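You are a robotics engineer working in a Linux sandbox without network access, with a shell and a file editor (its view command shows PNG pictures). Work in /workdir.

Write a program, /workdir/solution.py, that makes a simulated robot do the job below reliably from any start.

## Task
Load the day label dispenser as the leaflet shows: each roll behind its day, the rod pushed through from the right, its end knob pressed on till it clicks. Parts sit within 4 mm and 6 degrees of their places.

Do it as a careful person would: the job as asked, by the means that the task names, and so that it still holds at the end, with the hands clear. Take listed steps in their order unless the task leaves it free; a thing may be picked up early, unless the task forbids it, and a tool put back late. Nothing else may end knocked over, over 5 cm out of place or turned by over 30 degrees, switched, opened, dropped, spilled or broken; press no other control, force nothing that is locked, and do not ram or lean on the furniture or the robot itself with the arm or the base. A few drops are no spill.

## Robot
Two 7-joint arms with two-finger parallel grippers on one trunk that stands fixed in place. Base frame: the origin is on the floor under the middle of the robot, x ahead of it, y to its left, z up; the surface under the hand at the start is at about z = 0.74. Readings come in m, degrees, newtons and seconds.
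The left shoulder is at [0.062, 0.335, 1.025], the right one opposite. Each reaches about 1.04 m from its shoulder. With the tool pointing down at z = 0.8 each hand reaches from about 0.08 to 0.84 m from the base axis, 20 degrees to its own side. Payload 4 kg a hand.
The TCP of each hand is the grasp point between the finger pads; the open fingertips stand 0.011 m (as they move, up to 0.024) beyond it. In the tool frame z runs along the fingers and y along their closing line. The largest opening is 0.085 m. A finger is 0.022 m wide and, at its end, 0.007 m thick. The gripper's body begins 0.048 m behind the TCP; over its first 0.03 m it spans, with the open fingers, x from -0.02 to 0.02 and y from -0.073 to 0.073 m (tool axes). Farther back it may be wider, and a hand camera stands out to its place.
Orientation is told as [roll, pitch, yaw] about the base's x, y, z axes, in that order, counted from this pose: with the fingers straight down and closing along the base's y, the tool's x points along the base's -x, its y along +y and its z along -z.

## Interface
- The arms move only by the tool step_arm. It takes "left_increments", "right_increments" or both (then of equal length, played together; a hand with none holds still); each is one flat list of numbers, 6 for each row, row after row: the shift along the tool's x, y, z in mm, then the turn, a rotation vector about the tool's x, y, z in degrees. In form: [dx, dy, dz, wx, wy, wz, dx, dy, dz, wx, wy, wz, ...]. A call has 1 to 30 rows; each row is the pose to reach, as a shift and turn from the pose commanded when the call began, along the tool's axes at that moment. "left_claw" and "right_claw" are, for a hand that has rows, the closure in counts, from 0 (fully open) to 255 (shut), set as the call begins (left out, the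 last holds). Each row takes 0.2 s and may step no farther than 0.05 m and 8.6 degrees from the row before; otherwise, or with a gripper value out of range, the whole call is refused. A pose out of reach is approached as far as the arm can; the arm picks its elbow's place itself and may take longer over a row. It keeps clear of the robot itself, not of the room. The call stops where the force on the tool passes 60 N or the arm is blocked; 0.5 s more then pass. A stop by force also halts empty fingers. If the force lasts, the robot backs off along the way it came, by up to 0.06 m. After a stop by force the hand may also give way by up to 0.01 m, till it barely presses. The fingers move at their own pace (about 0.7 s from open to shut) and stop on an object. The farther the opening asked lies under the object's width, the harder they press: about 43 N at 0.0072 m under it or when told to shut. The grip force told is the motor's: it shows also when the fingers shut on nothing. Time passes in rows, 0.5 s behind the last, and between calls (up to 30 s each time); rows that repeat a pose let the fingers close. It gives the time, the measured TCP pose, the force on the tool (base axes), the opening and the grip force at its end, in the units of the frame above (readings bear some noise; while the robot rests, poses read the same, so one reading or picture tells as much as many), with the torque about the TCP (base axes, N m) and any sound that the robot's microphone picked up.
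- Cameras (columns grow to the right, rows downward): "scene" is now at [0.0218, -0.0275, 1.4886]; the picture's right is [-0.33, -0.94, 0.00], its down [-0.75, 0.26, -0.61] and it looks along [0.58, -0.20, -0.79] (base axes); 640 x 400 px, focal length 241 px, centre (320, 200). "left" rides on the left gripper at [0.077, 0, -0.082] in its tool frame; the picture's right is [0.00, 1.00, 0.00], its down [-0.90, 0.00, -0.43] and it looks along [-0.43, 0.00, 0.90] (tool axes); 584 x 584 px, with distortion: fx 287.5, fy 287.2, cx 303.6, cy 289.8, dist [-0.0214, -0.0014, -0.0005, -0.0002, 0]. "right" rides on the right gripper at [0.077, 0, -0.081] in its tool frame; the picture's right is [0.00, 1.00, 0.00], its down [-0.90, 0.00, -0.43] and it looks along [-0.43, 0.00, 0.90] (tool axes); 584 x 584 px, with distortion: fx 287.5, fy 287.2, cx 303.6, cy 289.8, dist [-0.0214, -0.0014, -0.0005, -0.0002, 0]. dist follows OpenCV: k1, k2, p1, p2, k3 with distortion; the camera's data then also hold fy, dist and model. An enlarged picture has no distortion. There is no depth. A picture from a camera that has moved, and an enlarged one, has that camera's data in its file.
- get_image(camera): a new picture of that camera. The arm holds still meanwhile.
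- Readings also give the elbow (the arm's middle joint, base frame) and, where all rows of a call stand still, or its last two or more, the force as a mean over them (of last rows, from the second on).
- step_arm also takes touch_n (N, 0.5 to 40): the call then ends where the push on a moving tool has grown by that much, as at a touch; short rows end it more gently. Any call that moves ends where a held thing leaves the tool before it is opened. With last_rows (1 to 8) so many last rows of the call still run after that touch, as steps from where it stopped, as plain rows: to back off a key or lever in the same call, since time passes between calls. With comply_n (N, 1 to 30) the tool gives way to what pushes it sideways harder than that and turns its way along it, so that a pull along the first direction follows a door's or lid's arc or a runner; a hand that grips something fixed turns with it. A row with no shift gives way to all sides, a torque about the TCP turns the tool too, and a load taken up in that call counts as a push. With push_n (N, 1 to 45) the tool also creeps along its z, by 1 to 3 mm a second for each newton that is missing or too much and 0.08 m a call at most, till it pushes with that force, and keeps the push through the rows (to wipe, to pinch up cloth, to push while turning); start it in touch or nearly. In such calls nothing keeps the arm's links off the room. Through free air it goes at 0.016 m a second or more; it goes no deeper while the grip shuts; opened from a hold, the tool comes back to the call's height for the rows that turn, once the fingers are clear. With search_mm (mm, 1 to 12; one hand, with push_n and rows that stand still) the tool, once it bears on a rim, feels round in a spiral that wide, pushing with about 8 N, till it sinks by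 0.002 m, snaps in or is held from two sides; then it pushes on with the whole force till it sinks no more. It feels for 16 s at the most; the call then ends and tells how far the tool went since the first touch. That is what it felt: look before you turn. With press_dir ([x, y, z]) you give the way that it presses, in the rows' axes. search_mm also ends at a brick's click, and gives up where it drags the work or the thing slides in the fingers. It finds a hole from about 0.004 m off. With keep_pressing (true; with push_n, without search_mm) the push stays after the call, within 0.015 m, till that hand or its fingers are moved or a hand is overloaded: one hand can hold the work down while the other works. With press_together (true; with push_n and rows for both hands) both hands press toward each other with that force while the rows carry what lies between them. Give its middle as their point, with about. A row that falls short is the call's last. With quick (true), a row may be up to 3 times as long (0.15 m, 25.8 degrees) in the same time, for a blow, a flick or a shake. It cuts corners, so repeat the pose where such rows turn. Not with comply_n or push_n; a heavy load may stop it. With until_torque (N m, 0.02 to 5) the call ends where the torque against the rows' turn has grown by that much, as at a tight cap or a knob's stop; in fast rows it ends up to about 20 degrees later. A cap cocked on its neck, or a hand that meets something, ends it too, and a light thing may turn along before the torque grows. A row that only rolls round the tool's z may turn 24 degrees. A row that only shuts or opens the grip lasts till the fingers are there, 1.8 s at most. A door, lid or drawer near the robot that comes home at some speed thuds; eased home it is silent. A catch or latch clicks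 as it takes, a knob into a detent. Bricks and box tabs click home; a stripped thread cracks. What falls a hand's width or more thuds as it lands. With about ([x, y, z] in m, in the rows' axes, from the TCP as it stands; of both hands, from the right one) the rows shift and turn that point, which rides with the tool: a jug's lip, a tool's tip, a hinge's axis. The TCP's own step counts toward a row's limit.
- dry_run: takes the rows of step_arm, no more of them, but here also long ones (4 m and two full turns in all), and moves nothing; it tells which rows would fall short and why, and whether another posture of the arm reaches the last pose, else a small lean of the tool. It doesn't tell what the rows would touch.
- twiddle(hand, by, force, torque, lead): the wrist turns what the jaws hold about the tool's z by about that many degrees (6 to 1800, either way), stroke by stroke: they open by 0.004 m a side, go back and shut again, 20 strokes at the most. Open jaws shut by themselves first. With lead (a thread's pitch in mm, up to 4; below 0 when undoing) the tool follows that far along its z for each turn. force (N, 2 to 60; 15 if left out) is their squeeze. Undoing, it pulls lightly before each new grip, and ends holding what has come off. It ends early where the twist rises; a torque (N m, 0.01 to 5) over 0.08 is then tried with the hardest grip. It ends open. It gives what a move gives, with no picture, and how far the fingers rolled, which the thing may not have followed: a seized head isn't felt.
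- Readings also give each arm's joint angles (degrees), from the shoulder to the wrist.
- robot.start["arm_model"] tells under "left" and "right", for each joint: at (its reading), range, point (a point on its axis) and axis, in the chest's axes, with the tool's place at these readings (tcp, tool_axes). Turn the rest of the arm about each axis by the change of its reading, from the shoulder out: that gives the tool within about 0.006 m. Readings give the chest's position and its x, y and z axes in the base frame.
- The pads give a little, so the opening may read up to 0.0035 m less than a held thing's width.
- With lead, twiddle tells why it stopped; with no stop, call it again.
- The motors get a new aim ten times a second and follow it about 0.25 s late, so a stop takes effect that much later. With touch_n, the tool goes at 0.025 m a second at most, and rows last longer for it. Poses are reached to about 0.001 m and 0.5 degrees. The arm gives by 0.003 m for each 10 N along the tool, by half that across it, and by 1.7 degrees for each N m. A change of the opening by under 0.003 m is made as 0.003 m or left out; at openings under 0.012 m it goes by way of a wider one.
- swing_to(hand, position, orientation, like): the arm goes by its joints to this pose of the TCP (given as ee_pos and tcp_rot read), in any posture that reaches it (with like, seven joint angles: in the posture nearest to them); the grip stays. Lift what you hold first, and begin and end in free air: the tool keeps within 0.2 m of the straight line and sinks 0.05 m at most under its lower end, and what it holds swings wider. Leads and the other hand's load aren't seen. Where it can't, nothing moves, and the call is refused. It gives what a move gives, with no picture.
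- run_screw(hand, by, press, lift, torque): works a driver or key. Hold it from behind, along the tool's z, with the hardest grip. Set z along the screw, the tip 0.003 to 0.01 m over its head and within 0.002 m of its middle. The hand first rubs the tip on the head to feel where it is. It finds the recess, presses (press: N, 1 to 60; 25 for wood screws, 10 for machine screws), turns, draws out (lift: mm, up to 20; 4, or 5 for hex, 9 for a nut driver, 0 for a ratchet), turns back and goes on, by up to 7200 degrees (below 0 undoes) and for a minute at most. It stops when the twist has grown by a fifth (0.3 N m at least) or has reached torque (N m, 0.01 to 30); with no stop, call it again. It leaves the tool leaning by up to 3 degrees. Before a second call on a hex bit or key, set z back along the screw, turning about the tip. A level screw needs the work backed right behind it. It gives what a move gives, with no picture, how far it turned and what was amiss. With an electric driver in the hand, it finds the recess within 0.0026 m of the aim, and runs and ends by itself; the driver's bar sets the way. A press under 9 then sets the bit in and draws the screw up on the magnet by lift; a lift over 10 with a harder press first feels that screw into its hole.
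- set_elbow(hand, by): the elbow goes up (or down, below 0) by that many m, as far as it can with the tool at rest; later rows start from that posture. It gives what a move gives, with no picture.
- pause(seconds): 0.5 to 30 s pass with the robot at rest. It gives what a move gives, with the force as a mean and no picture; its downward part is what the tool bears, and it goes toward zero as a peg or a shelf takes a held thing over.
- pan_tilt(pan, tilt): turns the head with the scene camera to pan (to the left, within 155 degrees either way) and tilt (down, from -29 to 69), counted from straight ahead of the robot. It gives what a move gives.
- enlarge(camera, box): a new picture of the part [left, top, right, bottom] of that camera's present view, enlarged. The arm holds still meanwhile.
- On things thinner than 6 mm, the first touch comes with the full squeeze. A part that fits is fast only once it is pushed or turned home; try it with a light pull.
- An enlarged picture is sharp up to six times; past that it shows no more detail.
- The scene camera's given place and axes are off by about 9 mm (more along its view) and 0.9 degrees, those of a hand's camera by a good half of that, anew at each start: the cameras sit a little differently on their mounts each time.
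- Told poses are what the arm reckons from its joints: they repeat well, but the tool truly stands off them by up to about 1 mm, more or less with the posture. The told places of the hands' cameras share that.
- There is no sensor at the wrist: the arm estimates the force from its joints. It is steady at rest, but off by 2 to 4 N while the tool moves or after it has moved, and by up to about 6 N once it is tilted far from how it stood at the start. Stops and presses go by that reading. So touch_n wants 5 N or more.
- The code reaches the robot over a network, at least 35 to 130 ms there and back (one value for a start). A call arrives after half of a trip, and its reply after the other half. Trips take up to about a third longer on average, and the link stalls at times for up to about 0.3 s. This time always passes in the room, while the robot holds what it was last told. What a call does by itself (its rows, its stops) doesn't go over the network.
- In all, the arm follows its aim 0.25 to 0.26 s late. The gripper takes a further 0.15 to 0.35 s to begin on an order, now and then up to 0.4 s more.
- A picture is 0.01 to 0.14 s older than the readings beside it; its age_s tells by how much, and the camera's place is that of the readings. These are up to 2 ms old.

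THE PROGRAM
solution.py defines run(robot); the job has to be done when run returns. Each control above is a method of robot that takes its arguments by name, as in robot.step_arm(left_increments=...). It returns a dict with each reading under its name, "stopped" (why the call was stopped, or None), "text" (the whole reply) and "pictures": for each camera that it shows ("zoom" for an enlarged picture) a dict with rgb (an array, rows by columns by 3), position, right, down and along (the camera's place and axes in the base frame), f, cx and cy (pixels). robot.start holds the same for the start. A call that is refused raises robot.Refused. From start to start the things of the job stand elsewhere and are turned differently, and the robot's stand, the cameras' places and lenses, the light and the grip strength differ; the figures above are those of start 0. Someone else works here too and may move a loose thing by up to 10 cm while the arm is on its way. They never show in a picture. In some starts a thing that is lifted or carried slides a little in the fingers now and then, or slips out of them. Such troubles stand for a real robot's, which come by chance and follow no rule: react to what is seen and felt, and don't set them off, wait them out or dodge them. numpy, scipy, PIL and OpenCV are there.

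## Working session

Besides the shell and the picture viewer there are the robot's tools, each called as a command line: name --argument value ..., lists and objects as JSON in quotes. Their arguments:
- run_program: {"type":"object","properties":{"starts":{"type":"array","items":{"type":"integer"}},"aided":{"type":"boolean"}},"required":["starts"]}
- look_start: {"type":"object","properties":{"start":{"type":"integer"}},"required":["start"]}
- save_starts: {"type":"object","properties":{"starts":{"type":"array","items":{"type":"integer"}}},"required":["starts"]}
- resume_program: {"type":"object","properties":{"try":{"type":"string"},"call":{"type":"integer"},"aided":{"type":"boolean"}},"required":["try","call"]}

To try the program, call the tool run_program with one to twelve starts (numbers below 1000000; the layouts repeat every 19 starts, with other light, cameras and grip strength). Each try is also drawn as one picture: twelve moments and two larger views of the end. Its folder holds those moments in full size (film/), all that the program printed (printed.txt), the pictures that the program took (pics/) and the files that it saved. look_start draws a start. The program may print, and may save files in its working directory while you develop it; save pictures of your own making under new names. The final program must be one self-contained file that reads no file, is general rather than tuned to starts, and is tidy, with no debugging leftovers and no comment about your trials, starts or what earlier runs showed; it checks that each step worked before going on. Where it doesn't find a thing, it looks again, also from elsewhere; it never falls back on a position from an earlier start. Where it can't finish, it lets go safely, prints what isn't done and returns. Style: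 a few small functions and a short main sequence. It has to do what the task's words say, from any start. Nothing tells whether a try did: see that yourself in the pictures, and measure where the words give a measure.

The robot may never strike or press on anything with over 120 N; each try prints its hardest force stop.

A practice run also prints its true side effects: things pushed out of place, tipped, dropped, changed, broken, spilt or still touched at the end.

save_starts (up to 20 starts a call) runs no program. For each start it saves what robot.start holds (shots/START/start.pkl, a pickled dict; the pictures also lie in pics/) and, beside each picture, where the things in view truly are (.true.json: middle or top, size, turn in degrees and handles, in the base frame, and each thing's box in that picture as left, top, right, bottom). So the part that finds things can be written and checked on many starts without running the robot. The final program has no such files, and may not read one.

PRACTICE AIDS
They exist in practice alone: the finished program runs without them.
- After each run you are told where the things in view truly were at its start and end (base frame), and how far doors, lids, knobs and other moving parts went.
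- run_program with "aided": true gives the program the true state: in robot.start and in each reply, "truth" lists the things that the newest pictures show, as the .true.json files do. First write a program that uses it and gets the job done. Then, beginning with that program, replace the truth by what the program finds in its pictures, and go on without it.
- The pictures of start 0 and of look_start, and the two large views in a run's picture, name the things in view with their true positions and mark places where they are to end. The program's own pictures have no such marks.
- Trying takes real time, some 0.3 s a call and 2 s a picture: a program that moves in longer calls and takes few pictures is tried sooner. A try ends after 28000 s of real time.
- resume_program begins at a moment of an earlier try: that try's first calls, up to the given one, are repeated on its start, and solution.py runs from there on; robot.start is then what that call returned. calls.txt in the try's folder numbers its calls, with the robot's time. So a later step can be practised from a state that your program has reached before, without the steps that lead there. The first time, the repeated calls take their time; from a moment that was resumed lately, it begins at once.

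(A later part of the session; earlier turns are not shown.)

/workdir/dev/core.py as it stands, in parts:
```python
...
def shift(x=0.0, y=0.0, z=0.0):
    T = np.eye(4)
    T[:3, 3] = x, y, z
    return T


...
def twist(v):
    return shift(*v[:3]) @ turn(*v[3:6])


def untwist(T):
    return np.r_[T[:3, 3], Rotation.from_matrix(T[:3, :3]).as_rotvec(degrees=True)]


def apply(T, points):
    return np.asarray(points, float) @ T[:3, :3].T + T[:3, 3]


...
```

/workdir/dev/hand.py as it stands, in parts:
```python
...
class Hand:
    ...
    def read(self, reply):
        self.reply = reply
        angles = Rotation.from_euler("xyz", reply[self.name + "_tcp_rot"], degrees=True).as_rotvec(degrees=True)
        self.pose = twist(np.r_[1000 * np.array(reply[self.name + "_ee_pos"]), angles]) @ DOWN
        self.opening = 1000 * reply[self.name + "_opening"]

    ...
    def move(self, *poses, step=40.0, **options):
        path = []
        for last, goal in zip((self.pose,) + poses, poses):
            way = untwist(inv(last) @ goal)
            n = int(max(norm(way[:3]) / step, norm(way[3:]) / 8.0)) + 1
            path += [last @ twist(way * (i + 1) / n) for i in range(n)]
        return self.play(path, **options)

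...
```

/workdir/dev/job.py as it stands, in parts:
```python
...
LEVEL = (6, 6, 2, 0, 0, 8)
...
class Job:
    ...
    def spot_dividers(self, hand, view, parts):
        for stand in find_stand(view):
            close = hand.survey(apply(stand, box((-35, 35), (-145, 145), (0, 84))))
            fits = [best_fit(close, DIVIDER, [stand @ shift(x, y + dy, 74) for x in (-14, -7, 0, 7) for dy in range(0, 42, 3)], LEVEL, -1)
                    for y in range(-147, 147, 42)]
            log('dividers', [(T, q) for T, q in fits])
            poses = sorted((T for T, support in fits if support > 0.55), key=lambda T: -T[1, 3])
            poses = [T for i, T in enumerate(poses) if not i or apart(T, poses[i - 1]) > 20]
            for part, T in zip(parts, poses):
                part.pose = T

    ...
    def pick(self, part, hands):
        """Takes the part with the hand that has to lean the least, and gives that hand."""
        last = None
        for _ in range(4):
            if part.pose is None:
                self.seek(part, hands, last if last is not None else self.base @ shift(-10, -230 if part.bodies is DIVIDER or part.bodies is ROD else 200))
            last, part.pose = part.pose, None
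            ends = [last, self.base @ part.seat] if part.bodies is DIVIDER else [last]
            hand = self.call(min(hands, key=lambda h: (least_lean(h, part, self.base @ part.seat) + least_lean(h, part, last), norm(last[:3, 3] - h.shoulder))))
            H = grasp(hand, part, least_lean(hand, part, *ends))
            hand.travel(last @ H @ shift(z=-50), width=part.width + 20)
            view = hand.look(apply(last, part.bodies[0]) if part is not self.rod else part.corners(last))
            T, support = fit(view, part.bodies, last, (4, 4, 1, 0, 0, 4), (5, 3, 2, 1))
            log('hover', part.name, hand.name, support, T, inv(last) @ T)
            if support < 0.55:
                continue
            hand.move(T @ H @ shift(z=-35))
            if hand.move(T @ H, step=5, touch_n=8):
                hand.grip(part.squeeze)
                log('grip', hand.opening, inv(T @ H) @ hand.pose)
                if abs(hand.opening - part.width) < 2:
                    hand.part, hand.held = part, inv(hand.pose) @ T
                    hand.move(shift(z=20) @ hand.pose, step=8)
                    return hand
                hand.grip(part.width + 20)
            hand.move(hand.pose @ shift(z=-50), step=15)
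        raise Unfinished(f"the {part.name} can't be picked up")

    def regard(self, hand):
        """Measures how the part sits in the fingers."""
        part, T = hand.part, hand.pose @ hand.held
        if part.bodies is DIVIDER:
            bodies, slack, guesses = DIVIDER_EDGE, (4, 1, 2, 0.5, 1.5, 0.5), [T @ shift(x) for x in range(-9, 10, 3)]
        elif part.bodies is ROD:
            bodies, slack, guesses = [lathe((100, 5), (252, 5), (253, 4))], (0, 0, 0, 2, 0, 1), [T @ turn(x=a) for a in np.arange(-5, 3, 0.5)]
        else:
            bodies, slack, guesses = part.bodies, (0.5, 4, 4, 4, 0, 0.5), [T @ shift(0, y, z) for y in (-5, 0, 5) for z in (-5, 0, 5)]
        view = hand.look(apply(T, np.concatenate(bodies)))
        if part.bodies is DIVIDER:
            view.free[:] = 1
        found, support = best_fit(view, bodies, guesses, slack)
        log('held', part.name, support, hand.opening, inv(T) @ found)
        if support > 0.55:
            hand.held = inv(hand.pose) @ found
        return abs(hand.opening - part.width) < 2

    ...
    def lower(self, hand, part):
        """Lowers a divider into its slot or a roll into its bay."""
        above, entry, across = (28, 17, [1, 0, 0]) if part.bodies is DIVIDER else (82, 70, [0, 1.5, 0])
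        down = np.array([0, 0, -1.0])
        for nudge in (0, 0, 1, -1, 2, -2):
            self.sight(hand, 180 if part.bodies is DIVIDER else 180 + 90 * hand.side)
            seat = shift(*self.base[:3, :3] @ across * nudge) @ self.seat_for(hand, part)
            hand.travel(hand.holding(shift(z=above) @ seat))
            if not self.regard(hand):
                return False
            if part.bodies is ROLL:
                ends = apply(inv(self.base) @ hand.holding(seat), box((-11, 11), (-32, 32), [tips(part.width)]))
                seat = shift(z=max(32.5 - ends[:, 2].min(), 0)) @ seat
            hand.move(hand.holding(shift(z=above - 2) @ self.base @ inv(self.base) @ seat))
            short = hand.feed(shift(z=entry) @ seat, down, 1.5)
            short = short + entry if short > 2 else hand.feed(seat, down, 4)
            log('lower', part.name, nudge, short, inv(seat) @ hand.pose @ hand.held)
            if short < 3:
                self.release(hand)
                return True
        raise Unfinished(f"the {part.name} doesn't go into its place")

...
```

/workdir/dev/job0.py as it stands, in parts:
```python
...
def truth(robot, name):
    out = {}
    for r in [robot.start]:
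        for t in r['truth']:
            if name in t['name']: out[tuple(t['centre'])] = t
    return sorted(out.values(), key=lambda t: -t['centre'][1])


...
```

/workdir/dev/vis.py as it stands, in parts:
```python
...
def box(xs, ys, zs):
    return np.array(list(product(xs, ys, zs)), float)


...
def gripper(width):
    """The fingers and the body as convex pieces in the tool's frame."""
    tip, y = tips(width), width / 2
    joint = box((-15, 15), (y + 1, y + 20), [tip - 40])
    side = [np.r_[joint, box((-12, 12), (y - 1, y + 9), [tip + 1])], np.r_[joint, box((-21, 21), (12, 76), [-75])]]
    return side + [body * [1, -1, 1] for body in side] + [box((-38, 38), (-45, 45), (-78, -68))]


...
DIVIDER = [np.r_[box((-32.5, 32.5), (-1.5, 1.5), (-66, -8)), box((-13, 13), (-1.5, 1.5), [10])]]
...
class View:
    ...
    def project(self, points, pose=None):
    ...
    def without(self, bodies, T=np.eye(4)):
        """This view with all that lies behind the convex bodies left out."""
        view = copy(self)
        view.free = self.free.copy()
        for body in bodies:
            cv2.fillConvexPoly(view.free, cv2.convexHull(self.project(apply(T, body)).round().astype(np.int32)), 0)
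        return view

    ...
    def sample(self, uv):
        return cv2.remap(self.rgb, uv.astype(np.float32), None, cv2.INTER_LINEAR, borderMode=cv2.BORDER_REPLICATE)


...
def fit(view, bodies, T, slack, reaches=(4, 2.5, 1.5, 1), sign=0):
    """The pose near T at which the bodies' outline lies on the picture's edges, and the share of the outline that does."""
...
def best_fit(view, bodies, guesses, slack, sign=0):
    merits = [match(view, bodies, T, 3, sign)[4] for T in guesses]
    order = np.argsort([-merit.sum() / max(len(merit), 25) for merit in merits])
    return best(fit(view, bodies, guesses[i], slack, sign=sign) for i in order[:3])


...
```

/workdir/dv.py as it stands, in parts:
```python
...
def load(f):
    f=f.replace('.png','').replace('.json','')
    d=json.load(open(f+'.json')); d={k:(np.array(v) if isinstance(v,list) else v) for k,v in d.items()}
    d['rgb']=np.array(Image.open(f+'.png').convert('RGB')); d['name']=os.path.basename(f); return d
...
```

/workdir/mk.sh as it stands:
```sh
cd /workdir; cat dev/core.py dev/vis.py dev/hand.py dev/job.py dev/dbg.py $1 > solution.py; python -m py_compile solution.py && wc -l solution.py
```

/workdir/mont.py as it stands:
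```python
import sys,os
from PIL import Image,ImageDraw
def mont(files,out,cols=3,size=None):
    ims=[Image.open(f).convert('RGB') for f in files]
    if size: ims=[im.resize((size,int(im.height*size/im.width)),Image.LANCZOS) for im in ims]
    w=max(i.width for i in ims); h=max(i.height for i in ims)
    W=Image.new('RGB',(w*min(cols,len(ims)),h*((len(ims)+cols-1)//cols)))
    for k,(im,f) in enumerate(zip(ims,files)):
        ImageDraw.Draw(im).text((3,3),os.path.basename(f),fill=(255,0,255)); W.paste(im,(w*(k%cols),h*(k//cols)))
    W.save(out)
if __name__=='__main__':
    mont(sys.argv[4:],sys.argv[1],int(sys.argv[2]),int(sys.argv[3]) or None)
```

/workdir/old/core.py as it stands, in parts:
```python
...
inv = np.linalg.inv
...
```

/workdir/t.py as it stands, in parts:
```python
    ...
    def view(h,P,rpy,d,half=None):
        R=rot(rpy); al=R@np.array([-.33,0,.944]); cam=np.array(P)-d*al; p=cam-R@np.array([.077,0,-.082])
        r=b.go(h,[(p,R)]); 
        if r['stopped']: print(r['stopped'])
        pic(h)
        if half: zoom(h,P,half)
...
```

```bash
cd /workdir && cat runs/012_start0/log.txt; cat dev/t.py; cat ld.py; cat lay.py; ls runs/012_start0
```

```text
4 cal 1.00
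6 cal 1.00
8 cal 0.70
10 cal 1.00
12 cal 1.00
14 cal 1.00
14 mount left [5.0 2.8 -9.0 0.13 -0.53 0.02 6.7 -4.4 0.50 0.17] 0.46
17 cal 1.00
19 cal 1.00
21 cal 1.00
23 cal 1.00
25 cal 1.00
27 cal 1.00
27 mount right [-0.87 2.2 7.2 -0.14 0.33 -0.51 -1.01 -0.39 -1.9 0.39] 0.56
30 dividers [[[487.1 -528.6 814.0 0.00 0.00 4.8] 0.22] [[474.4 -507.9 814.8 0.00 0.00 3.5] 0.63] [[470.7 -469.1 812.4 0.00 0.00 5.1] 0.82] [[466.8 -426.7 812.5 0.00 0.00 4.8] 0.84] [[463.1 -384.0 813.6 0.00 0.00 4.6] 0.80] [[459.7 -343.6 813.3 0.00 0.00 4.7] 0.79] [[456.0 -301.3 812.5 0.00 0.00 4.9] 0.98]]
32 hover divider right 1.00 [455.5 -301.1 812.5 0.00 0.00 5.0] [-0.48 0.25 -0.01 0.00 0.00 0.12]
35 grip 2.7 [0.45 -0.56 0.39 -0.10 -0.10 0.38]
38 sight right 1.00 [570.8 -41.8 738.5 0.00 0.00 -3.7]
40 held divider 0.94 2.7 [0.59 -0.47 1.13 0.27 0.06 0.08]
43 lower divider 0 20.7 [0.22 -0.10 20.7 0.47 0.16 -0.09]
45 sight right 1.00 [570.3 -42.1 738.5 0.00 0.00 -3.7]
47 held divider 0.94 2.7 [-0.53 -0.30 0.67 -0.14 0.35 0.07]
51 lower divider 0 1.48 [0.73 -0.37 1.48 -0.17 0.22 -0.02]
55 hover divider right 1.00 [458.7 -342.8 812.7 0.00 0.00 5.0] [-0.91 0.84 -0.58 0.00 0.00 0.28]
58 grip 2.7 [-0.52 1.02 0.01 0.10 -0.20 0.19]
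61 sight right 1.00 [570.8 -41.6 738.7 0.00 0.00 -3.7]
63 held divider 0.80 2.7 [-0.52 0.69 -2.0 0.35 0.88 0.27]
66 lower divider 0 -0.24 [-0.47 0.74 -0.24 0.14 -0.32 0.02]
70 hover divider right 0.58 [461.5 -385.9 812.4 0.00 0.00 8.0] [-1.8 -1.8 -1.15 0.00 0.00 3.4]
73 grip 3.3 [0.54 0.55 0.04 -0.10 0.20 0.19]
76 sight right 1.00 [570.7 -41.5 739.0 0.00 0.00 -3.6]
78 held divider 0.94 2.7 [0.05 -1.5 1.07 0.19 0.13 0.21]
82 lower divider 0 0.32 [0.47 -0.86 0.32 -0.21 0.24 -0.18]
86 hover divider right 1.00 [465.9 -429.1 812.6 0.00 0.00 8.2] [-1.08 -2.4 0.03 0.00 0.00 3.4]
89 grip 2.7 [0.11 0.28 0.38 0.30 0.10 -0.25]
92 sight right 1.00 [570.9 -41.6 738.7 0.00 0.00 -3.6]
94 held divider 0.94 2.7 [-0.17 -1.7 0.64 0.58 0.24 0.48]
97 lower divider 0 19.6 [-0.41 -0.27 19.6 -0.02 -0.26 0.17]
99 sight right 1.00 [570.8 -41.7 738.8 0.00 0.00 -3.7]
101 held divider 0.94 2.7 [0.28 0.12 0.60 -0.03 0.04 0.20]
105 lower divider 0 1.07 [1.08 -0.96 1.07 0.06 0.17 0.09]
109 hover divider right 1.00 [471.2 -471.6 812.5 0.00 0.00 8.5] [0.24 -2.5 0.11 0.00 0.00 3.5]
112 grip 2.7 [0.33 0.09 -1.17 0.20 -0.10 0.15]
115 sight right 1.00 [570.8 -41.9 738.7 0.00 0.00 -3.7]
117 held divider 0.94 2.7 [0.59 -1.10 2.2 0.53 0.18 0.31]
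121 lower divider 0 2.1 [-0.02 -0.36 2.1 -0.07 0.09 0.02]
125 hover divider right 0.43 [477.3 -511.7 814.9 0.00 0.00 5.2] [2.7 -4.0 0.06 0.00 0.00 1.8]
128 dividers [[[476.8 -513.2 812.8 0.00 0.00 9.1] 1.00] [[475.3 -474.1 815.1 0.00 0.00 8.2] 0.68] [[473.5 -464.6 814.6 0.00 0.00 8.3] 0.42] [[468.2 -421.3 814.1 0.00 0.00 8.3] 0.43] [[457.0 -345.2 813.2 0.00 0.00 8.2] 0.44] [[455.6 -338.1 814.8 0.00 0.00 8.1] 0.40] [[441.3 -293.6 814.0 0.00 0.00 8.2] 0.34]]
130 hover divider right 0.58 [477.7 -472.9 814.9 0.00 0.00 4.2] [2.6 0.88 -0.26 0.00 0.00 -4.0]
133 grip 0.00 [-0.34 -0.18 -0.62 0.00 0.20 -0.01]
138 dividers [[[477.1 -513.1 812.3 0.00 0.00 8.8] 0.91] [[482.9 -474.3 813.9 0.00 0.00 8.6] 0.61] [[462.8 -433.6 812.5 0.00 0.00 8.3] 0.63] [[464.3 -388.8 814.0 0.00 0.00 8.2] 0.43] [[462.9 -379.1 814.4 0.00 0.00 8.1] 0.55] [[447.8 -337.7 816.1 0.00 0.00 8.2] 0.51] [[443.8 -284.4 814.0 0.00 0.00 8.2] 0.33]]
140 hover divider right 0.50 [465.8 -382.2 814.3 0.00 0.00 9.6] [2.4 -3.5 -0.13 0.00 0.00 1.49]
143 dividers [[[478.3 -512.4 813.0 0.00 0.00 8.6] 0.87] [[470.5 -477.4 815.0 0.00 0.00 8.4] 0.42] [[471.5 -425.9 815.0 0.00 0.00 8.2] 0.65] [[465.6 -391.8 813.6 0.00 0.00 8.1] 0.83] [[458.6 -349.3 815.0 0.00 0.00 8.4] 0.67] [[457.5 -339.8 814.3 0.00 0.00 8.3] 0.42] [[442.2 -284.8 814.0 0.00 0.00 8.2] 0.38]]
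145 hover divider right 0.62 [461.1 -347.7 815.4 0.00 0.00 7.2] [2.8 1.26 0.38 0.00 0.00 -1.11]
148 grip 0.00 [-0.16 0.22 -0.89 -0.00 -0.20 -0.06]

def _run(robot):
    h = Hand(robot, 'right'); h.unwind()
    base = shift(560, -100, 930) @ turn(z=180) @ DOWN
    h.move(base)
    cmd = h.pose.copy()
    def go(T, n=1, **k):
        nonlocal cmd
        w = untwist(inv(cmd) @ T)
        rows = [float(v) for i in range(n) for v in w * (i + 1) / n]
        h.read(robot.step_arm(right_increments=rows, **k)); cmd = T
        a = untwist(inv(cmd) @ h.pose)
        r = robot.enlarge(camera='right', box=[100, 100, 200, 200]); v = View(r['pictures']['zoom'])
        log('err', a, 'cam', untwist(inv(cmd) @ v.told @ inv(h.lens)), 'F', np.array(h.reply['right_wrist_force']), r['pictures']['zoom'].get('age_s'), 'right_ee_pos' in r)
    for d in ((0,0,0),(0,0,0),(20,0,0),(20,0,0),(0,0,0),(1,0,0),(2,0,0),(1,0,0),(0,0,0),(0,0,30),(0,0,30),(0,0,0),(0,30,0),(0,0,0)):
        log(d); go(base @ shift(*d), 2)
    go(base @ shift(0,0,10), 7, touch_n=7); go(base @ shift(0,0,30), 7, touch_n=7)
    go(shift(0, 200, 0) @ base, 8); go(shift(100, 200, -40) @ base, 8); go(shift(100, 200, -40) @ base @ turn(z=80), 12); go(base, 12)
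    h.read(robot.pause(seconds=2)); log(untwist(inv(cmd) @ h.pose))
    log(h.reply['text'])
exec(open('/workdir/dev/core.py').read()+open('/workdir/dev/vis.py').read())
from dv import load,loadrun
from PIL import Image
np.set_printoptions(precision=1,suppress=True,linewidth=200)
def draw(view, items, col=(255,0,255)):
    im=np.clip(view.rgb,0,255).astype(np.uint8).copy(); im[view.free==0]=im[view.free==0]//2+np.array([0,0,90],np.uint8)
    for bodies,T in items:
        for b in bodies:
            p,n=outline(view,b,T); uv=view.project(apply(T,p))
            for u,m in zip(uv,n): cv2.circle(im,tuple((u*16).round().astype(int).tolist()),12,col,-1,cv2.LINE_AA,4)
    return im
def sheet(ims,cols=3,f='/tmp/a.png',size=None):
    if size: ims=[cv2.resize(i,(size,int(size*i.shape[0]/i.shape[1])),interpolation=cv2.INTER_AREA) for i in ims]
    h=max(i.shape[0] for i in ims); w=max(i.shape[1] for i in ims); W=np.zeros((h*((len(ims)+cols-1)//cols),w*cols,3),np.uint8)
    for k,i in enumerate(ims): W[h*(k//cols):h*(k//cols)+i.shape[0],w*(k%cols):w*(k%cols)+i.shape[1]]=i
    Image.fromarray(W).save(f)
import json,numpy as np
def things(s):
    T={}
    for c in ['scene','left','right']:
        for t in json.load(open(f'shots/{s}/pics/000_{c}.true.json'))['things']: T[(t['name'],tuple(t['centre']))]=t
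    return list(T.values())
def layout(s):
    T=things(s); g=lambda n:[t for t in T if n in t['name']]
    d=g('label dispenser')[0]; yaw=(d['yaw']+90+90)%180-90
    dv=sorted(g('divider'),key=lambda t:-t['centre'][1])
    rl={t['name'][:3]:np.array(t['centre']) for t in g('label roll')}
    a=rl['wed']-rl['tue']; ry=np.degrees(np.arctan2(-a[0],a[1]))
    rod=g('rod')[0]; kn=g('knob')[0]
    return dict(d=np.array(d['centre']),dyaw=yaw,dv=[np.array(t['centre']) for t in dv],vyaw=dv[0]['yaw']+90,rl=rl,ryaw=ry,rod=np.array(rod['centre']),rodyaw=(rod['yaw']+90)%180-90,knob=np.array(kn['centre']),kyaw=kn['yaw'])
calls.txt
film
film.png
log.txt
pics
printed.txt
solution.py
truth.txt
```

View /workdir/runs/012_start0/film.png

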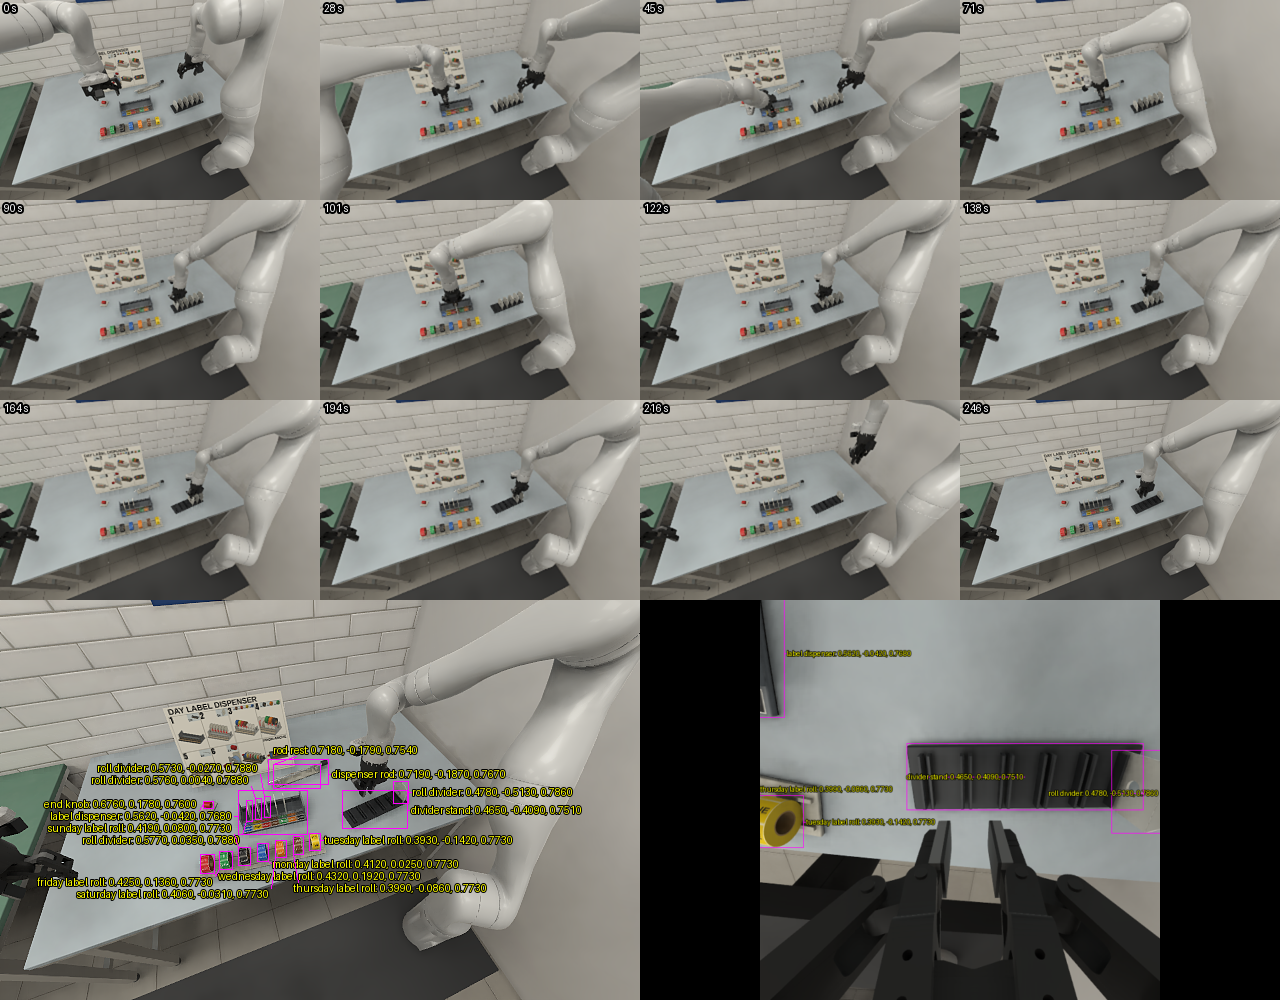

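```bash
cd /workdir && python - <<'E'
import ast
for l in open('runs/012_start0/truth.txt'):
    n,r=l.split(' ',1); r=ast.literal_eval(r)
    s=[t for t in r if 'stand' in t[0]]
    d=[(tuple(t[1]),t[2],t[3]) for t in r if t[0]=='roll divider']
    if int(n)>26 and int(n)<90: print(n,s,d)
E
sed -n 28,72p runs/012_start0/calls.txt | cut -c1-220; ls runs/012_start0/pics | head -100 | tr '\n' ' '
```

```text
27 [] [((0.457, -0.3, 0.786), -86.0, 0), ((0.46, -0.342, 0.786), -86.0, 0), ((0.463, -0.384, 0.786), -86.0, 0), ((0.466, -0.426, 0.786), -86.0, 0), ((0.469, -0.468, 0.786), -86.0, 0), ((0.472, -0.51, 0.786), -86.0, 0)]
29 [] [((0.457, -0.3, 0.786), -86.0, 0), ((0.46, -0.342, 0.786), -86.0, 0), ((0.463, -0.384, 0.786), -86.0, 0), ((0.466, -0.426, 0.786), -86.0, 0), ((0.469, -0.468, 0.786), -86.0, 0), ((0.472, -0.51, 0.786), -86.0, 0)]
30 [] [((0.457, -0.3, 0.786), -86.0, 0), ((0.46, -0.342, 0.786), -86.0, 0), ((0.463, -0.384, 0.786), -86.0, 0), ((0.466, -0.426, 0.786), -86.0, 0), ((0.469, -0.468, 0.786), -86.0, 0), ((0.472, -0.51, 0.786), -86.0, 0)]
32 [] [((0.457, -0.3, 0.786), -86.0, 0), ((0.46, -0.342, 0.786), -86.0, 0), ((0.463, -0.384, 0.786), -86.0, 0), ((0.466, -0.426, 0.786), -86.0, 0), ((0.469, -0.468, 0.786), -86.0, 0), ((0.472, -0.51, 0.786), -86.0, 0)]
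38 [] [((0.475, -0.036, 0.879), -93.0, 0), ((0.46, -0.342, 0.786), -86.0, 0), ((0.463, -0.384, 0.786), -86.0, 0), ((0.466, -0.426, 0.786), -86.0, 0), ((0.469, -0.468, 0.786), -86.0, 0), ((0.472, -0.51, 0.786), -86.0, 0)]
40 [] [((0.578, 0.036, 0.816), -94.0, 0), ((0.46, -0.342, 0.786), -86.0, 0), ((0.463, -0.384, 0.786), -86.0, 0), ((0.466, -0.426, 0.786), -86.0, 0), ((0.469, -0.468, 0.786), -86.0, 0), ((0.472, -0.51, 0.786), -86.0, 0)]
45 [] [((0.475, -0.036, 0.871), -94.0, 1), ((0.46, -0.342, 0.786), -86.0, 0), ((0.463, -0.384, 0.786), -86.0, 0), ((0.466, -0.426, 0.786), -86.0, 0), ((0.469, -0.468, 0.786), -86.0, 0), ((0.472, -0.51, 0.786), -86.0, 0)]
47 [] [((0.576, 0.036, 0.814), -94.0, 0), ((0.46, -0.342, 0.786), -86.0, 0), ((0.463, -0.384, 0.786), -86.0, 0), ((0.466, -0.426, 0.786), -86.0, 0), ((0.469, -0.468, 0.786), -86.0, 0), ((0.472, -0.51, 0.786), -86.0, 0)]
55 [] [((0.577, 0.035, 0.788), -94.0, 0), ((0.46, -0.342, 0.786), -86.0, 0), ((0.463, -0.384, 0.786), -86.0, 0), ((0.466, -0.426, 0.786), -86.0, 0), ((0.469, -0.468, 0.786), -86.0, 0), ((0.472, -0.51, 0.786), -86.0, 0)]
61 [] [((0.577, 0.035, 0.788), -94.0, 0), ((0.475, -0.035, 0.879), -93.0, 0), ((0.463, -0.386, 0.786), -85.0, 0), ((0.466, -0.428, 0.786), -85.0, 0), ((0.469, -0.47, 0.786), -85.0, 0), ((0.472, -0.511, 0.786), -85.0, 0)]
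63 [] [((0.577, 0.035, 0.788), -94.0, 0), ((0.576, 0.003, 0.816), -94.0, 0), ((0.463, -0.386, 0.786), -85.0, 0), ((0.466, -0.428, 0.786), -85.0, 0), ((0.469, -0.47, 0.786), -85.0, 0), ((0.472, -0.511, 0.786), -85.0, 0)]
70 [] [((0.577, 0.035, 0.788), -94.0, 0), ((0.576, 0.004, 0.788), -95.0, 0), ((0.463, -0.386, 0.786), -85.0, 0), ((0.466, -0.428, 0.786), -85.0, 0), ((0.469, -0.47, 0.786), -85.0, 0), ((0.472, -0.511, 0.786), -85.0, 0)]
76 [] [((0.577, 0.035, 0.788), -94.0, 0), ((0.576, 0.004, 0.788), -95.0, 0), ((0.477, -0.035, 0.879), -94.0, 0), ((0.467, -0.429, 0.786), -83.0, 0), ((0.472, -0.471, 0.786), -83.0, 0), ((0.477, -0.512, 0.786), -82.0, 0)]
78 [] [((0.577, 0.035, 0.788), -94.0, 0), ((0.576, 0.004, 0.788), -95.0, 0), ((0.573, -0.027, 0.816), -94.0, 0), ((0.467, -0.429, 0.786), -83.0, 0), ((0.472, -0.471, 0.786), -83.0, 0), ((0.477, -0.512, 0.786), -82.0, 0)]
86 [] [((0.577, 0.035, 0.788), -94.0, 0), ((0.576, 0.004, 0.788), -95.0, 0), ((0.573, -0.027, 0.788), -94.0, 0), ((0.467, -0.429, 0.786), -83.0, 0), ((0.472, -0.471, 0.786), -83.0, 0), ((0.477, -0.512, 0.786), -82.0, 0)]
28 79.5 s step_arm
29 79.6 s get_image
30 80.2 s enlarge
31 84.4 s step_arm
32 84.5 s enlarge
33 85.5 s step_arm
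34 87.6 s step_arm
35 89.0 s step_arm
36 90.2 s step_arm
37 92.8 s step_arm
38 92.9 s enlarge
39 95.0 s step_arm
40 95.1 s enlarge
41 96.1 s step_arm
42 98.0 s step_arm
43 99.2 s step_arm
44 101.3 s step_arm
45 101.4 s enlarge
46 103.6 s step_arm
47 103.7 s enlarge
48 104.6 s step_arm
49 106.6 s step_arm
50 108.2 s step_arm
51 109.0 s step_arm
52 110.6 s step_arm
53 112.0 s step_arm
54 116.1 s step_arm
55 116.2 s enlarge
56 117.0 s step_arm
57 119.9 s step_arm
58 121.3 s step_arm
59 122.5 s step_arm
60 125.3 s step_arm
61 125.4 s enlarge
62 127.2 s step_arm
63 127.3 s enlarge
64 128.2 s step_arm
65 130.2 s step_arm
66 131.8 s step_arm
67 133.0 s step_arm
68 134.3 s step_arm
69 137.7 s step_arm
70 137.8 s enlarge
71 138.7 s step_arm
72 140.8 s step_arm
000_left.json 000_left.png 000_right.json 000_right.png 000_scene.json 000_scene.png 006_zoom.json 006_zoom.png 009_zoom.json 009_zoom.png 011_zoom.json 011_zoom.png 014_zoom.json 014_zoom.png 016_zoom.json 016_zoom.png 019_zoom.json 019_zoom.png 023_zoom.json 023_zoom.png 025_zoom.json 025_zoom.png 028_zoom.json 028_zoom.png 030_zoom.json 030_zoom.png 033_zoom.json 033_zoom.png 035_zoom.json 035_zoom.png 038_right.json 038_right.png 039_zoom.json 039_zoom.png 041_zoom.json 041_zoom.png 049_zoom.json 049_zoom.png 051_zoom.json 051_zoom.png 058_zoom.json 058_zoom.png 060_zoom.json 060_zoom.png 070_zoom.json 070_zoom.png 077_zoom.json 077_zoom.png 079_zoom.json 079_zoom.png 088_zoom.json 088_zoom.png 095_zoom.json 095_zoom.png 097_zoom.json 097_zoom.png 106_zoom.json 106_zoom.png 113_zoom.json 113_zoom.png 115_zoom.json 115_zoom.png 121_zoom.json 121_zoom.png 123_zoom.json 123_zoom.png 132_zoom.json 132_zoom.png 139_zoom.json 139_zoom.png 141_zoom.json 141_zoom.png 150_zoom.json 150_zoom.png 153_right.json 153_right.png 154_zoom.json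 154_zoom.png 156_zoom.json 156_zoom.png 164_right.json 164_right.png 165_zoom.json 165_zoom.png 167_zoom.json 167_zoom.png 169_right.json 169_right.png 170_zoom.json 170_zoom.png 172_zoom.json 172_zoom.png 
```

```bash
cd /workdir && cat runs/013_start0/log.txt | cut -c1-200; python mont.py /tmp/a.png 3 420 runs/012_start0/pics/{039,041,051,079,115,121}_zoom.png
```

```text
2 [0 0 0]
4 err [-0.30 -0.50 0.80 -0.20 0.10 -0.20] cam [-1.09 -0.99 0.40 0.03 0.08 -0.25] F [0.30 -1.00 -0.80] 0.03 False
4 [0 0 0]
6 err [-0.30 -0.40 0.70 -0.10 0.10 -0.20] cam [-1.08 -0.90 0.31 0.03 0.08 -0.25] F [0.30 -1.10 -0.90] 0.03 False
6 [20 0 0]
8 err [-0.50 -0.40 0.10 -0.20 0.00 -0.20] cam [-1.45 -0.87 -0.25 0.04 0.04 -0.21] F [0.70 -0.30 -0.70] 0.04 False
8 [20 0 0]
10 err [-0.70 -0.60 0.40 -0.20 0.10 -0.20] cam [-1.7 -1.03 -0.09 0.04 0.08 -0.24] F [0.70 -0.40 -0.70] 0.06 False
10 [0 0 0]
12 err [-0.40 -1.10 -0.10 -0.10 0.20 -0.20] cam [-1.06 -1.19 -0.67 0.04 0.17 -0.27] F [0.40 -0.30 -1.30] 0.04 False
12 [1 0 0]
14 err [-0.20 -0.70 0.00 -0.10 0.10 -0.30] cam [-1.40 -0.68 -0.20 0.02 0.07 -0.25] F [0.40 -0.20 -1.30] 0.04 False
14 [2 0 0]
16 err [-0.10 -1.20 0.10 -0.20 0.10 -0.20] cam [-1.01 -1.30 0.39 0.03 0.06 -0.25] F [0.30 -1.10 -2.1] 0.06 False
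16 [1 0 0]
18 err [-0.40 -1.5 0.80 -0.10 0.10 -0.20] cam [-1.37 -1.50 0.52 0.03 0.09 -0.25] F [0.70 -0.80 -2.0] 0.05 False
18 [0 0 0]
20 err [-0.80 -0.60 0.70 -0.10 0.10 -0.20] cam [-1.7 -0.59 0.44 0.03 0.10 -0.25] F [1.5 -1.20 -1.8] 0.04 False
20 [0 0 30]
22 err [-0.70 -0.70 0.60 -0.20 0.00 -0.20] cam [-1.6 -1.11 0.34 -0.03 0.03 -0.25] F [0.50 -0.20 -0.60] 0.03 False
22 [0 0 30]
24 err [-0.50 -0.90 0.40 -0.10 0.10 -0.20] cam [-1.47 -1.24 0.02 0.00 0.09 -0.27] F [0.40 -0.30 -0.70] 0.05 False
24 [0 0 0]
26 err [-0.50 -0.90 -0.30 -0.10 0.20 -0.20] cam [-1.31 -1.31 -0.62 0.05 0.14 -0.26] F [0.50 -0.60 -1.20] 0.03 False
26 [0 30 0]
28 err [-0.50 -0.80 0.70 -0.10 0.10 -0.20] cam [-1.48 -1.01 0.11 0.09 0.08 -0.23] F [0.30 -1.10 -1.5] 0.05 False
28 [0 0 0]
30 err [-0.40 -0.90 1.20 -0.20 0.10 -0.20] cam [-1.27 -1.30 0.72 -0.03 0.09 -0.26] F [1.00 -1.30 -1.5] 0.03 False
32 err [-0.60 -0.80 0.60 -0.20 0.10 -0.20] cam [-1.42 -1.07 0.47 0.01 0.05 -0.25] F [0.00 -0.80 0.80] 0.03 False
34 err [-0.70 -0.60 0.60 -0.20 0.00 -0.20] cam [-1.49 -0.76 0.21 0.00 0.01 -0.25] F [-0.20 -0.30 -1.00] 0.03 False
36 err [-1.10 0.10 0.90 -0.20 0.10 0.00] cam [-1.47 -0.45 0.12 0.04 0.16 -0.08] F [1.40 -1.40 -2.1] 0.05 False
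38 err [-31.8 0.00 -11.4 0.10 0.30 -0.10] cam [-32.7 -0.13 -11.6 0.20 0.24 -0.11] F [-0.40 -0.40 -0.20] 0.04 False
40 err [-5.3 31.2 -11.7 0.40 0.00 -0.00] cam [-5.9 31.6 -12.0 0.46 -0.05 -0.06] F [1.00 -1.00 -1.40] 0.05 False
42 err [-31.5 0.10 -10.7 0.30 0.70 0.10] cam [-32.2 0.22 -11.0 0.50 0.62 0.13] F [1.00 -0.90 -0.80] 0.05 False
43 [-31.1 0.10 -10.3 0.30 0.50 0.30]
43 clock: 47.3
left_ee_pos: [0.4531, 0.0792, 1.0476]
left_tcp_rot: [0.0, 0.0, 0.1]
left_wrist_force: [0.6, 1.1, 0.2]
left_mean force: [0.64, 1.1, 0.29]
left_wrist_torque: [0.01, 0.14, 0.08]
left_opening: 0.0852
left_gripper_force: 0.1
left_joint angles: [18.3, 23.6, -21.8, 78.1, 8.7, 79.9, 140.0]
left_elbow: [0.2199, 0.2831, 1.4111]
right_ee_pos: [0.5289, -0.1001, 0.9403]
right_tcp_rot: [-0.3, 0.5, 179.7]
right_wrist_force: [1.0, -0.7, -0.9]
right_mean force: [1.03, -0.75, -0.89]
right_wrist_torque: [0.15, 0.28, -0.07]
right_opening: 0.0852
right_gripper_force: 0.1
right_joint angles: [-1.2, 43.3, -51.6, 79.1, 34.3, 73.2, -52.5]
right_elbow: [0.345, -0.3439, 1.335]
chest position: [-0.0, 0.0001, 1.0249]
chest axes: [[1.0, 0.0, 0.0], [0.0, 1.0, 0.0], [0.0, 0.0, 1.0]]
head pan, tilt: [-19.5, 52.4]
```

View /tmp/a.png

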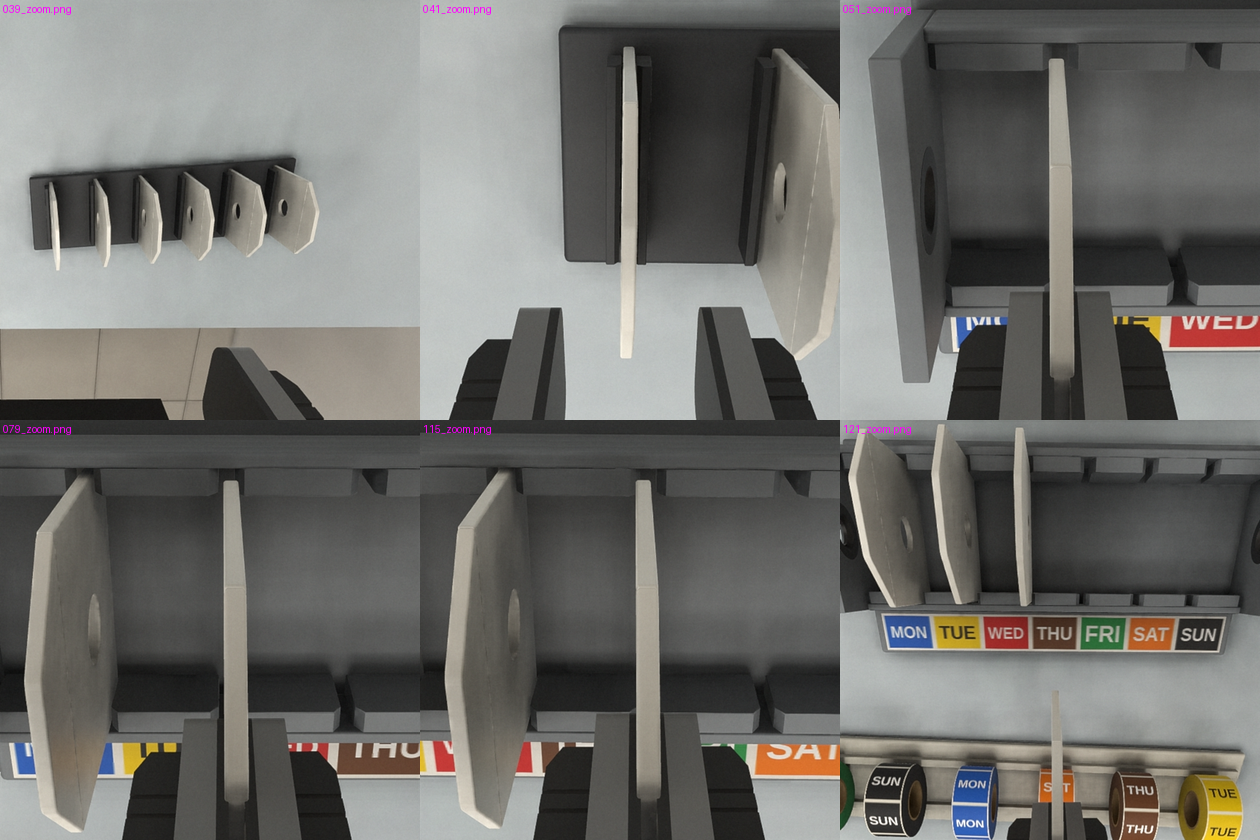

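```bash
cd /workdir && cat dv.py | head -40; cat > t4.py <<'E'
exec(open('ld.py').read())
import time
mount=twist([-0.87,2.2,7.2,-0.14,0.33,-0.51])
def V(n): return View(load(f'runs/012_start0/pics/{n}'),mount)
for n,last in (('041_zoom',[456.0,-301.3,812.5,0,0,4.9]),('070_zoom',[459.7,-343.6,813.3,0,0,4.7]),('088_zoom',[463.1,-384.0,813.6,0,0,4.6]),('106_zoom',[466.8,-426.7,812.5,0,0,4.8]),('132_zoom',[470.7,-469.1,812.4,0,0,5.1]),('150_zoom',[474.4,-507.9,814.8,0,0,3.5]),('156_zoom',[475.3,-474.1,815.1,0,0,8.2]),('167_zoom',[462.9,-379.1,814.4,0,0,8.1]),('172_zoom',[458.6,-349.3,815.0,0,0,8.4])):
    v=V(n); last=twist(last)
    hand=v.told@inv(twist([77,0,-81,-20,-20,88.4])); v=v.without(gripper(23),hand)
    for sign in (0,-1):
        t=time.time()
        T,q=best_fit(v,DIVIDER,[last@twist([x,y,0,0,0,a]) for x in(-4,0,4) for y in range(-6,7,2) for a in (-4,0,4)],(4,4,1,0,0,4),sign)
        rgb=v.sample(v.project(apply(T,box((-20,20),[0],(-50,-15))))[None])[0]
        print(n,sign,untwist(T),round(q,2),round(time.time()-t,2),(rgb.mean(1)/np.percentile(v.rgb,80)).round(2).tolist())
E
python t4.py
```

```text
import numpy as np, cv2, json, glob, os
from PIL import Image
from scipy.spatial.transform import Rotation as Rot
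from scipy.optimize import least_squares
from scipy.ndimage import map_coordinates
def load(f):
    f=f.replace('.png','').replace('.json','')
    d=json.load(open(f+'.json')); d={k:(np.array(v) if isinstance(v,list) else v) for k,v in d.items()}
    d['rgb']=np.array(Image.open(f+'.png').convert('RGB')); d['name']=os.path.basename(f); return d
def loadrun(run):
    out=[];cam=None
    for f in sorted(glob.glob(run+'/pics/*.png')):
        p=load(f); k=p['name'].split('_')[1]
        if k!='zoom': cam=k
        p['cam']=cam; out.append(p)
    return out
def campose(p,c=None):
    A=np.stack([p['right'],p['down'],p['along']],1); u,_,vt=np.linalg.svd(A); A=u@vt; o=p['position']
    if c is not None: o=o+A@c[:3]; A=A@Rot.from_rotvec(c[3:6]).as_matrix()
    return o,A
def proj(p,X,c=None):
    o,A=campose(p,c); q=(np.asarray(X)-o)@A; x=q[...,0]/q[...,2]; y=q[...,1]/q[...,2]
    if 'dist' in p:
        k1,k2,p1,p2,k3=p['dist']; r=x*x+y*y; s=1+r*(k1+r*(k2+r*k3))
        x,y=x*s+2*p1*x*y+p2*(r+2*x*x), y*s+p1*(r+2*y*y)+2*p2*x*y
    return np.stack([p['cx']-.5+p['f']*x,p['cy']-.5+p.get('fy',p['f'])*y],-1)
def ray(p,uv,c=None):
    o,A=campose(p,c); K=np.array([[p['f'],0,p['cx']-.5],[0,p.get('fy',p['f']),p['cy']-.5],[0,0,1]])
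    n=cv2.undistortPoints(np.array(uv,float).reshape(-1,1,2),K,p.get('dist',np.zeros(5)).astype(float)).reshape(-1,2)
    d=np.c_[n,np.ones(len(n))]@A.T; return o,d/np.linalg.norm(d,axis=1)[:,None]
def Rz(a): return Rot.from_euler('z',a).as_matrix()
def plane_img(p,o,ex,ey,xr,yr,res,c=None):
    xs=np.arange(xr[0],xr[1],res); ys=np.arange(yr[0],yr[1],res)
    X=np.asarray(o)+xs[None,:,None]*np.asarray(ex)+ys[:,None,None]*np.asarray(ey)
    uv=proj(p,X,c).astype(np.float32); return cv2.remap(p['rgb'],uv[...,0],uv[...,1],cv2.INTER_CUBIC)
041_zoom 0 [ 455.5 -301.1  812.5    0.     0.     5. ] 1.0 0.2 [1.0, 1.149999976158142, 0.9300000071525574, 0.9100000262260437]
041_zoom -1 [ 455.5 -301.1  812.5    0.     0.     5. ] 1.0 0.21 [1.0, 1.149999976158142, 0.9300000071525574, 0.9100000262260437]
070_zoom 0 [ 458.8 -342.8  812.7    0.     0.     5. ] 1.0 0.2 [1.0, 1.190000057220459, 0.9200000166893005, 0.9700000286102295]
070_zoom -1 [ 458.8 -342.8  812.7    0.     0.     5. ] 1.0 0.21 [1.0, 1.190000057220459, 0.9200000166893005, 0.9700000286102295]
088_zoom 0 [ 467.2 -385.8  813.8    0.     0.     5.5] 0.94 0.2 [0.949999988079071, 1.1399999856948853, 0.9100000262260437, 0.9800000190734863]
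088_zoom -1 [ 461.7 -386.2  812.6    0.     0.     5.2] 0.97 0.21 [1.0299999713897705, 1.2100000381469727, 0.9800000190734863, 0.9700000286102295]
106_zoom 0 [ 466.  -429.1  812.6    0.     0.     8.2] 1.0 0.2 [1.0, 1.1399999856948853, 0.9800000190734863, 0.9700000286102295]
106_zoom -1 [ 466.  -429.1  812.6    0.     0.     8.2] 1.0 0.21 [1.0, 1.1399999856948853, 0.9800000190734863, 0.9700000286102295]
132_zoom 0 [ 471.2 -471.5  812.5    0.     0.     8.6] 1.0 0.19 [0.9800000190734863, 1.1399999856948853, 1.0, 0.9599999785423279]
132_zoom -1 [ 471.2 -471.6  812.5    0.     0.     8.6] 1.0 0.21 [0.9800000190734863, 1.1399999856948853, 1.0, 0.9599999785423279]
150_zoom 0 [ 477.4 -513.9  813.1    0.     0.     9.1] 1.0 0.2 [0.9599999785423279, 1.1299999952316284, 0.9800000190734863, 0.9599999785423279]
150_zoom -1 [ 477.4 -513.9  813.1    0.     0.     9.1] 1.0 0.23 [0.9599999785423279, 1.1299999952316284, 0.9800000190734863, 0.9599999785423279]
156_zoom 0 [ 478.9 -471.7  815.1    0.     0.    11.3] 0.6 0.22 [0.20999999344348907, 0.9800000190734863, 0.07000000029802322, 0.05000000074505806]
156_zoom -1 [ 477.  -474.7  814.7    0.     0.     8.2] 0.6 0.23 [0.27000001072883606, 1.0, 0.27000001072883606, 0.38999998569488525]
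167_zoom 0 [ 466.2 -384.9  814.4    0.     0.     5.5] 0.55 0.22 [0.41999998688697815, 1.0099999904632568, 0.03999999910593033, 0.15000000596046448]
167_zoom -1 [ 458.3 -384.9  814.8    0.     0.     8.1] 0.51 0.25 [0.4399999976158142, 1.0700000524520874, 0.38999998569488525, 0.2199999988079071]
172_zoom 0 [ 462.4 -347.2  815.     0.     0.     6.3] 0.67 0.2 [0.20999999344348907, 1.0099999904632568, 0.18000000715255737, 0.23000000417232513]
172_zoom -1 [ 460.9 -351.3  814.8    0.     0.    10.7] 0.42 0.24 [0.41999998688697815, 1.0099999904632568, 0.36000001430511475, 0.4000000059604645]
```

```bash
cd /workdir && python - <<'E'
import re
s=open('dev/vis.py').read()
s+='''

def fit_divider(view, guesses, slack):
    """Like best_fit, but an empty place on the dark stand doesn't count."""
    T, support = best_fit(view, DIVIDER, guesses, slack, -1)
    face = view.sample(view.project(apply(T, box((-20, 20), [0], (-50, -15))))[None]).mean(2)
    return T, support * (face.min() > 0.5 * np.percentile(view.rgb, 80))
'''
open('dev/vis.py','w').write(s)
s=open('dev/job.py').read()
s=s.replace("best_fit(close, DIVIDER, [stand @ shift(x, y + dy, 74) for x in (-14, -7, 0, 7) for dy in range(0, 42, 3)], LEVEL, -1)","fit_divider(close, [stand @ shift(x, y + dy, 74) for x in (-14, -7, 0, 7) for dy in range(0, 42, 3)], LEVEL)")
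s=s.replace("""            T, support = fit(view, part.bodies, last, (4, 4, 1, 0, 0, 4), (5, 3, 2, 1))
""","""            guesses = [last @ twist([x, y, 0, 0, 0, a]) for x in (-4, 0, 4) for y in range(-6, 7, 2) for a in (-4, 0, 4)]
            slack = (4, 4, 1, 0, 0, 4)
            T, support = fit_divider(view, guesses, slack) if part.bodies is DIVIDER else best_fit(view, part.bodies, guesses, slack)
""")
s=s.replace("""            if support < 0.55:
                continue
            hand.move(T @ H""","""            if support < 0.7:
                continue
            hand.move(T @ H""")
s=s.replace("""        for nudge in (0, 0, 1, -1, 2, -2):
            self.sight""","""        for nudge in (0.4, 1, -0.5, 2, -1.5):
            self.sight""")
s=s.replace("(4, 1, 2, 0.5, 1.5, 0.5), [T","(4, 1, 0.7, 0.5, 1, 0.5), [T")
open('dev/job.py','w').write(s)
E
sh mk.sh
```

```text
763 solution.py
```

run_program --starts '[0]' --aided true

```text
start 0: the program ran to its end; ended at 262 s after 161 calls; force stops 0; side effects: day divider6 is still touched; picture: runs/014_start0/film.png
truly, at the start (base frame, m): label dispenser middle [0.562, -0.042, 0.768], turned -94.0 degrees; roll divider middle [0.457, -0.3, 0.786], turned -86.0 degrees; roll divider middle [0.46, -0.342, 0.786], turned -86.0 degrees; roll divider middle [0.463, -0.384, 0.786], turned -86.0 degrees; roll divider middle [0.466, -0.426, 0.786], turned -86.0 degrees; roll divider middle [0.469, -0.468, 0.786], turned -86.0 degrees; roll divider middle [0.472, -0.51, 0.786], turned -86.0 degrees; monday label roll middle [0.412, 0.025, 0.773], turned -88.0 degrees; tuesday label roll middle [0.393, -0.142, 0.773], turned -88.0 degrees; wednesday label roll middle [0.432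, 0.192, 0.773], turned -88.0 degrees; thursday label roll middle [0.399, -0.086, 0.773], turned -88.0 degrees; friday label roll middle [0.425, 0.136, 0.773], turned -88.0 degrees; saturday label roll middle [0.406, -0.031, 0.773], turned -88.0 degrees; sunday label roll middle [0.419, 0.08, 0.773], turned -88.0 degrees; dispenser rod middle [0.719, -0.187, 0.767], turned -172.0 degrees; end knob middle [0.676, 0.178, 0.76], turned -26.0 degrees
truly, at the end (base frame, m): label dispenser middle [0.562, -0.042, 0.768], turned -94.0 degrees; roll divider middle [0.578, 0.035, 0.788], turned -94.0 degrees; roll divider middle [0.576, 0.004, 0.788], turned -94.0 degrees; roll divider middle [0.573, -0.027, 0.788], turned -94.0 degrees; roll divider middle [0.57, -0.058, 0.788], turned -94.0 degrees; roll divider middle [0.569, -0.089, 0.788], turned -94.0 degrees; roll divider middle [0.573, -0.119, 0.81], turned -94.0 degrees; monday label roll middle [0.412, 0.025, 0.773], turned -88.0 degrees; tuesday label roll middle [0.393, -0.142, 0.773], turned -88.0 degrees; wednesday label roll middle [0.432, 0.192, 0.773], turned -88.0 degrees; thursday label roll middle [0.399, -0.086, 0.773], turned -88.0 degrees; friday label roll middle [0.425, 0.136, 0.773], turned -88.0 degrees; saturday label roll middle [0.406, -0.031, 0.773], turned -88.0 degrees; sunday label roll middle [0.419, 0.08, 0.773], turned -88.0 degrees; dispenser rod middle [0.719, -0.187, 0.767], turned -172.0 degrees; end knob middle [0.676, 0.178, 0.76], turned -26.0 degrees
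Not finished: the divider doesn't go into its place
```

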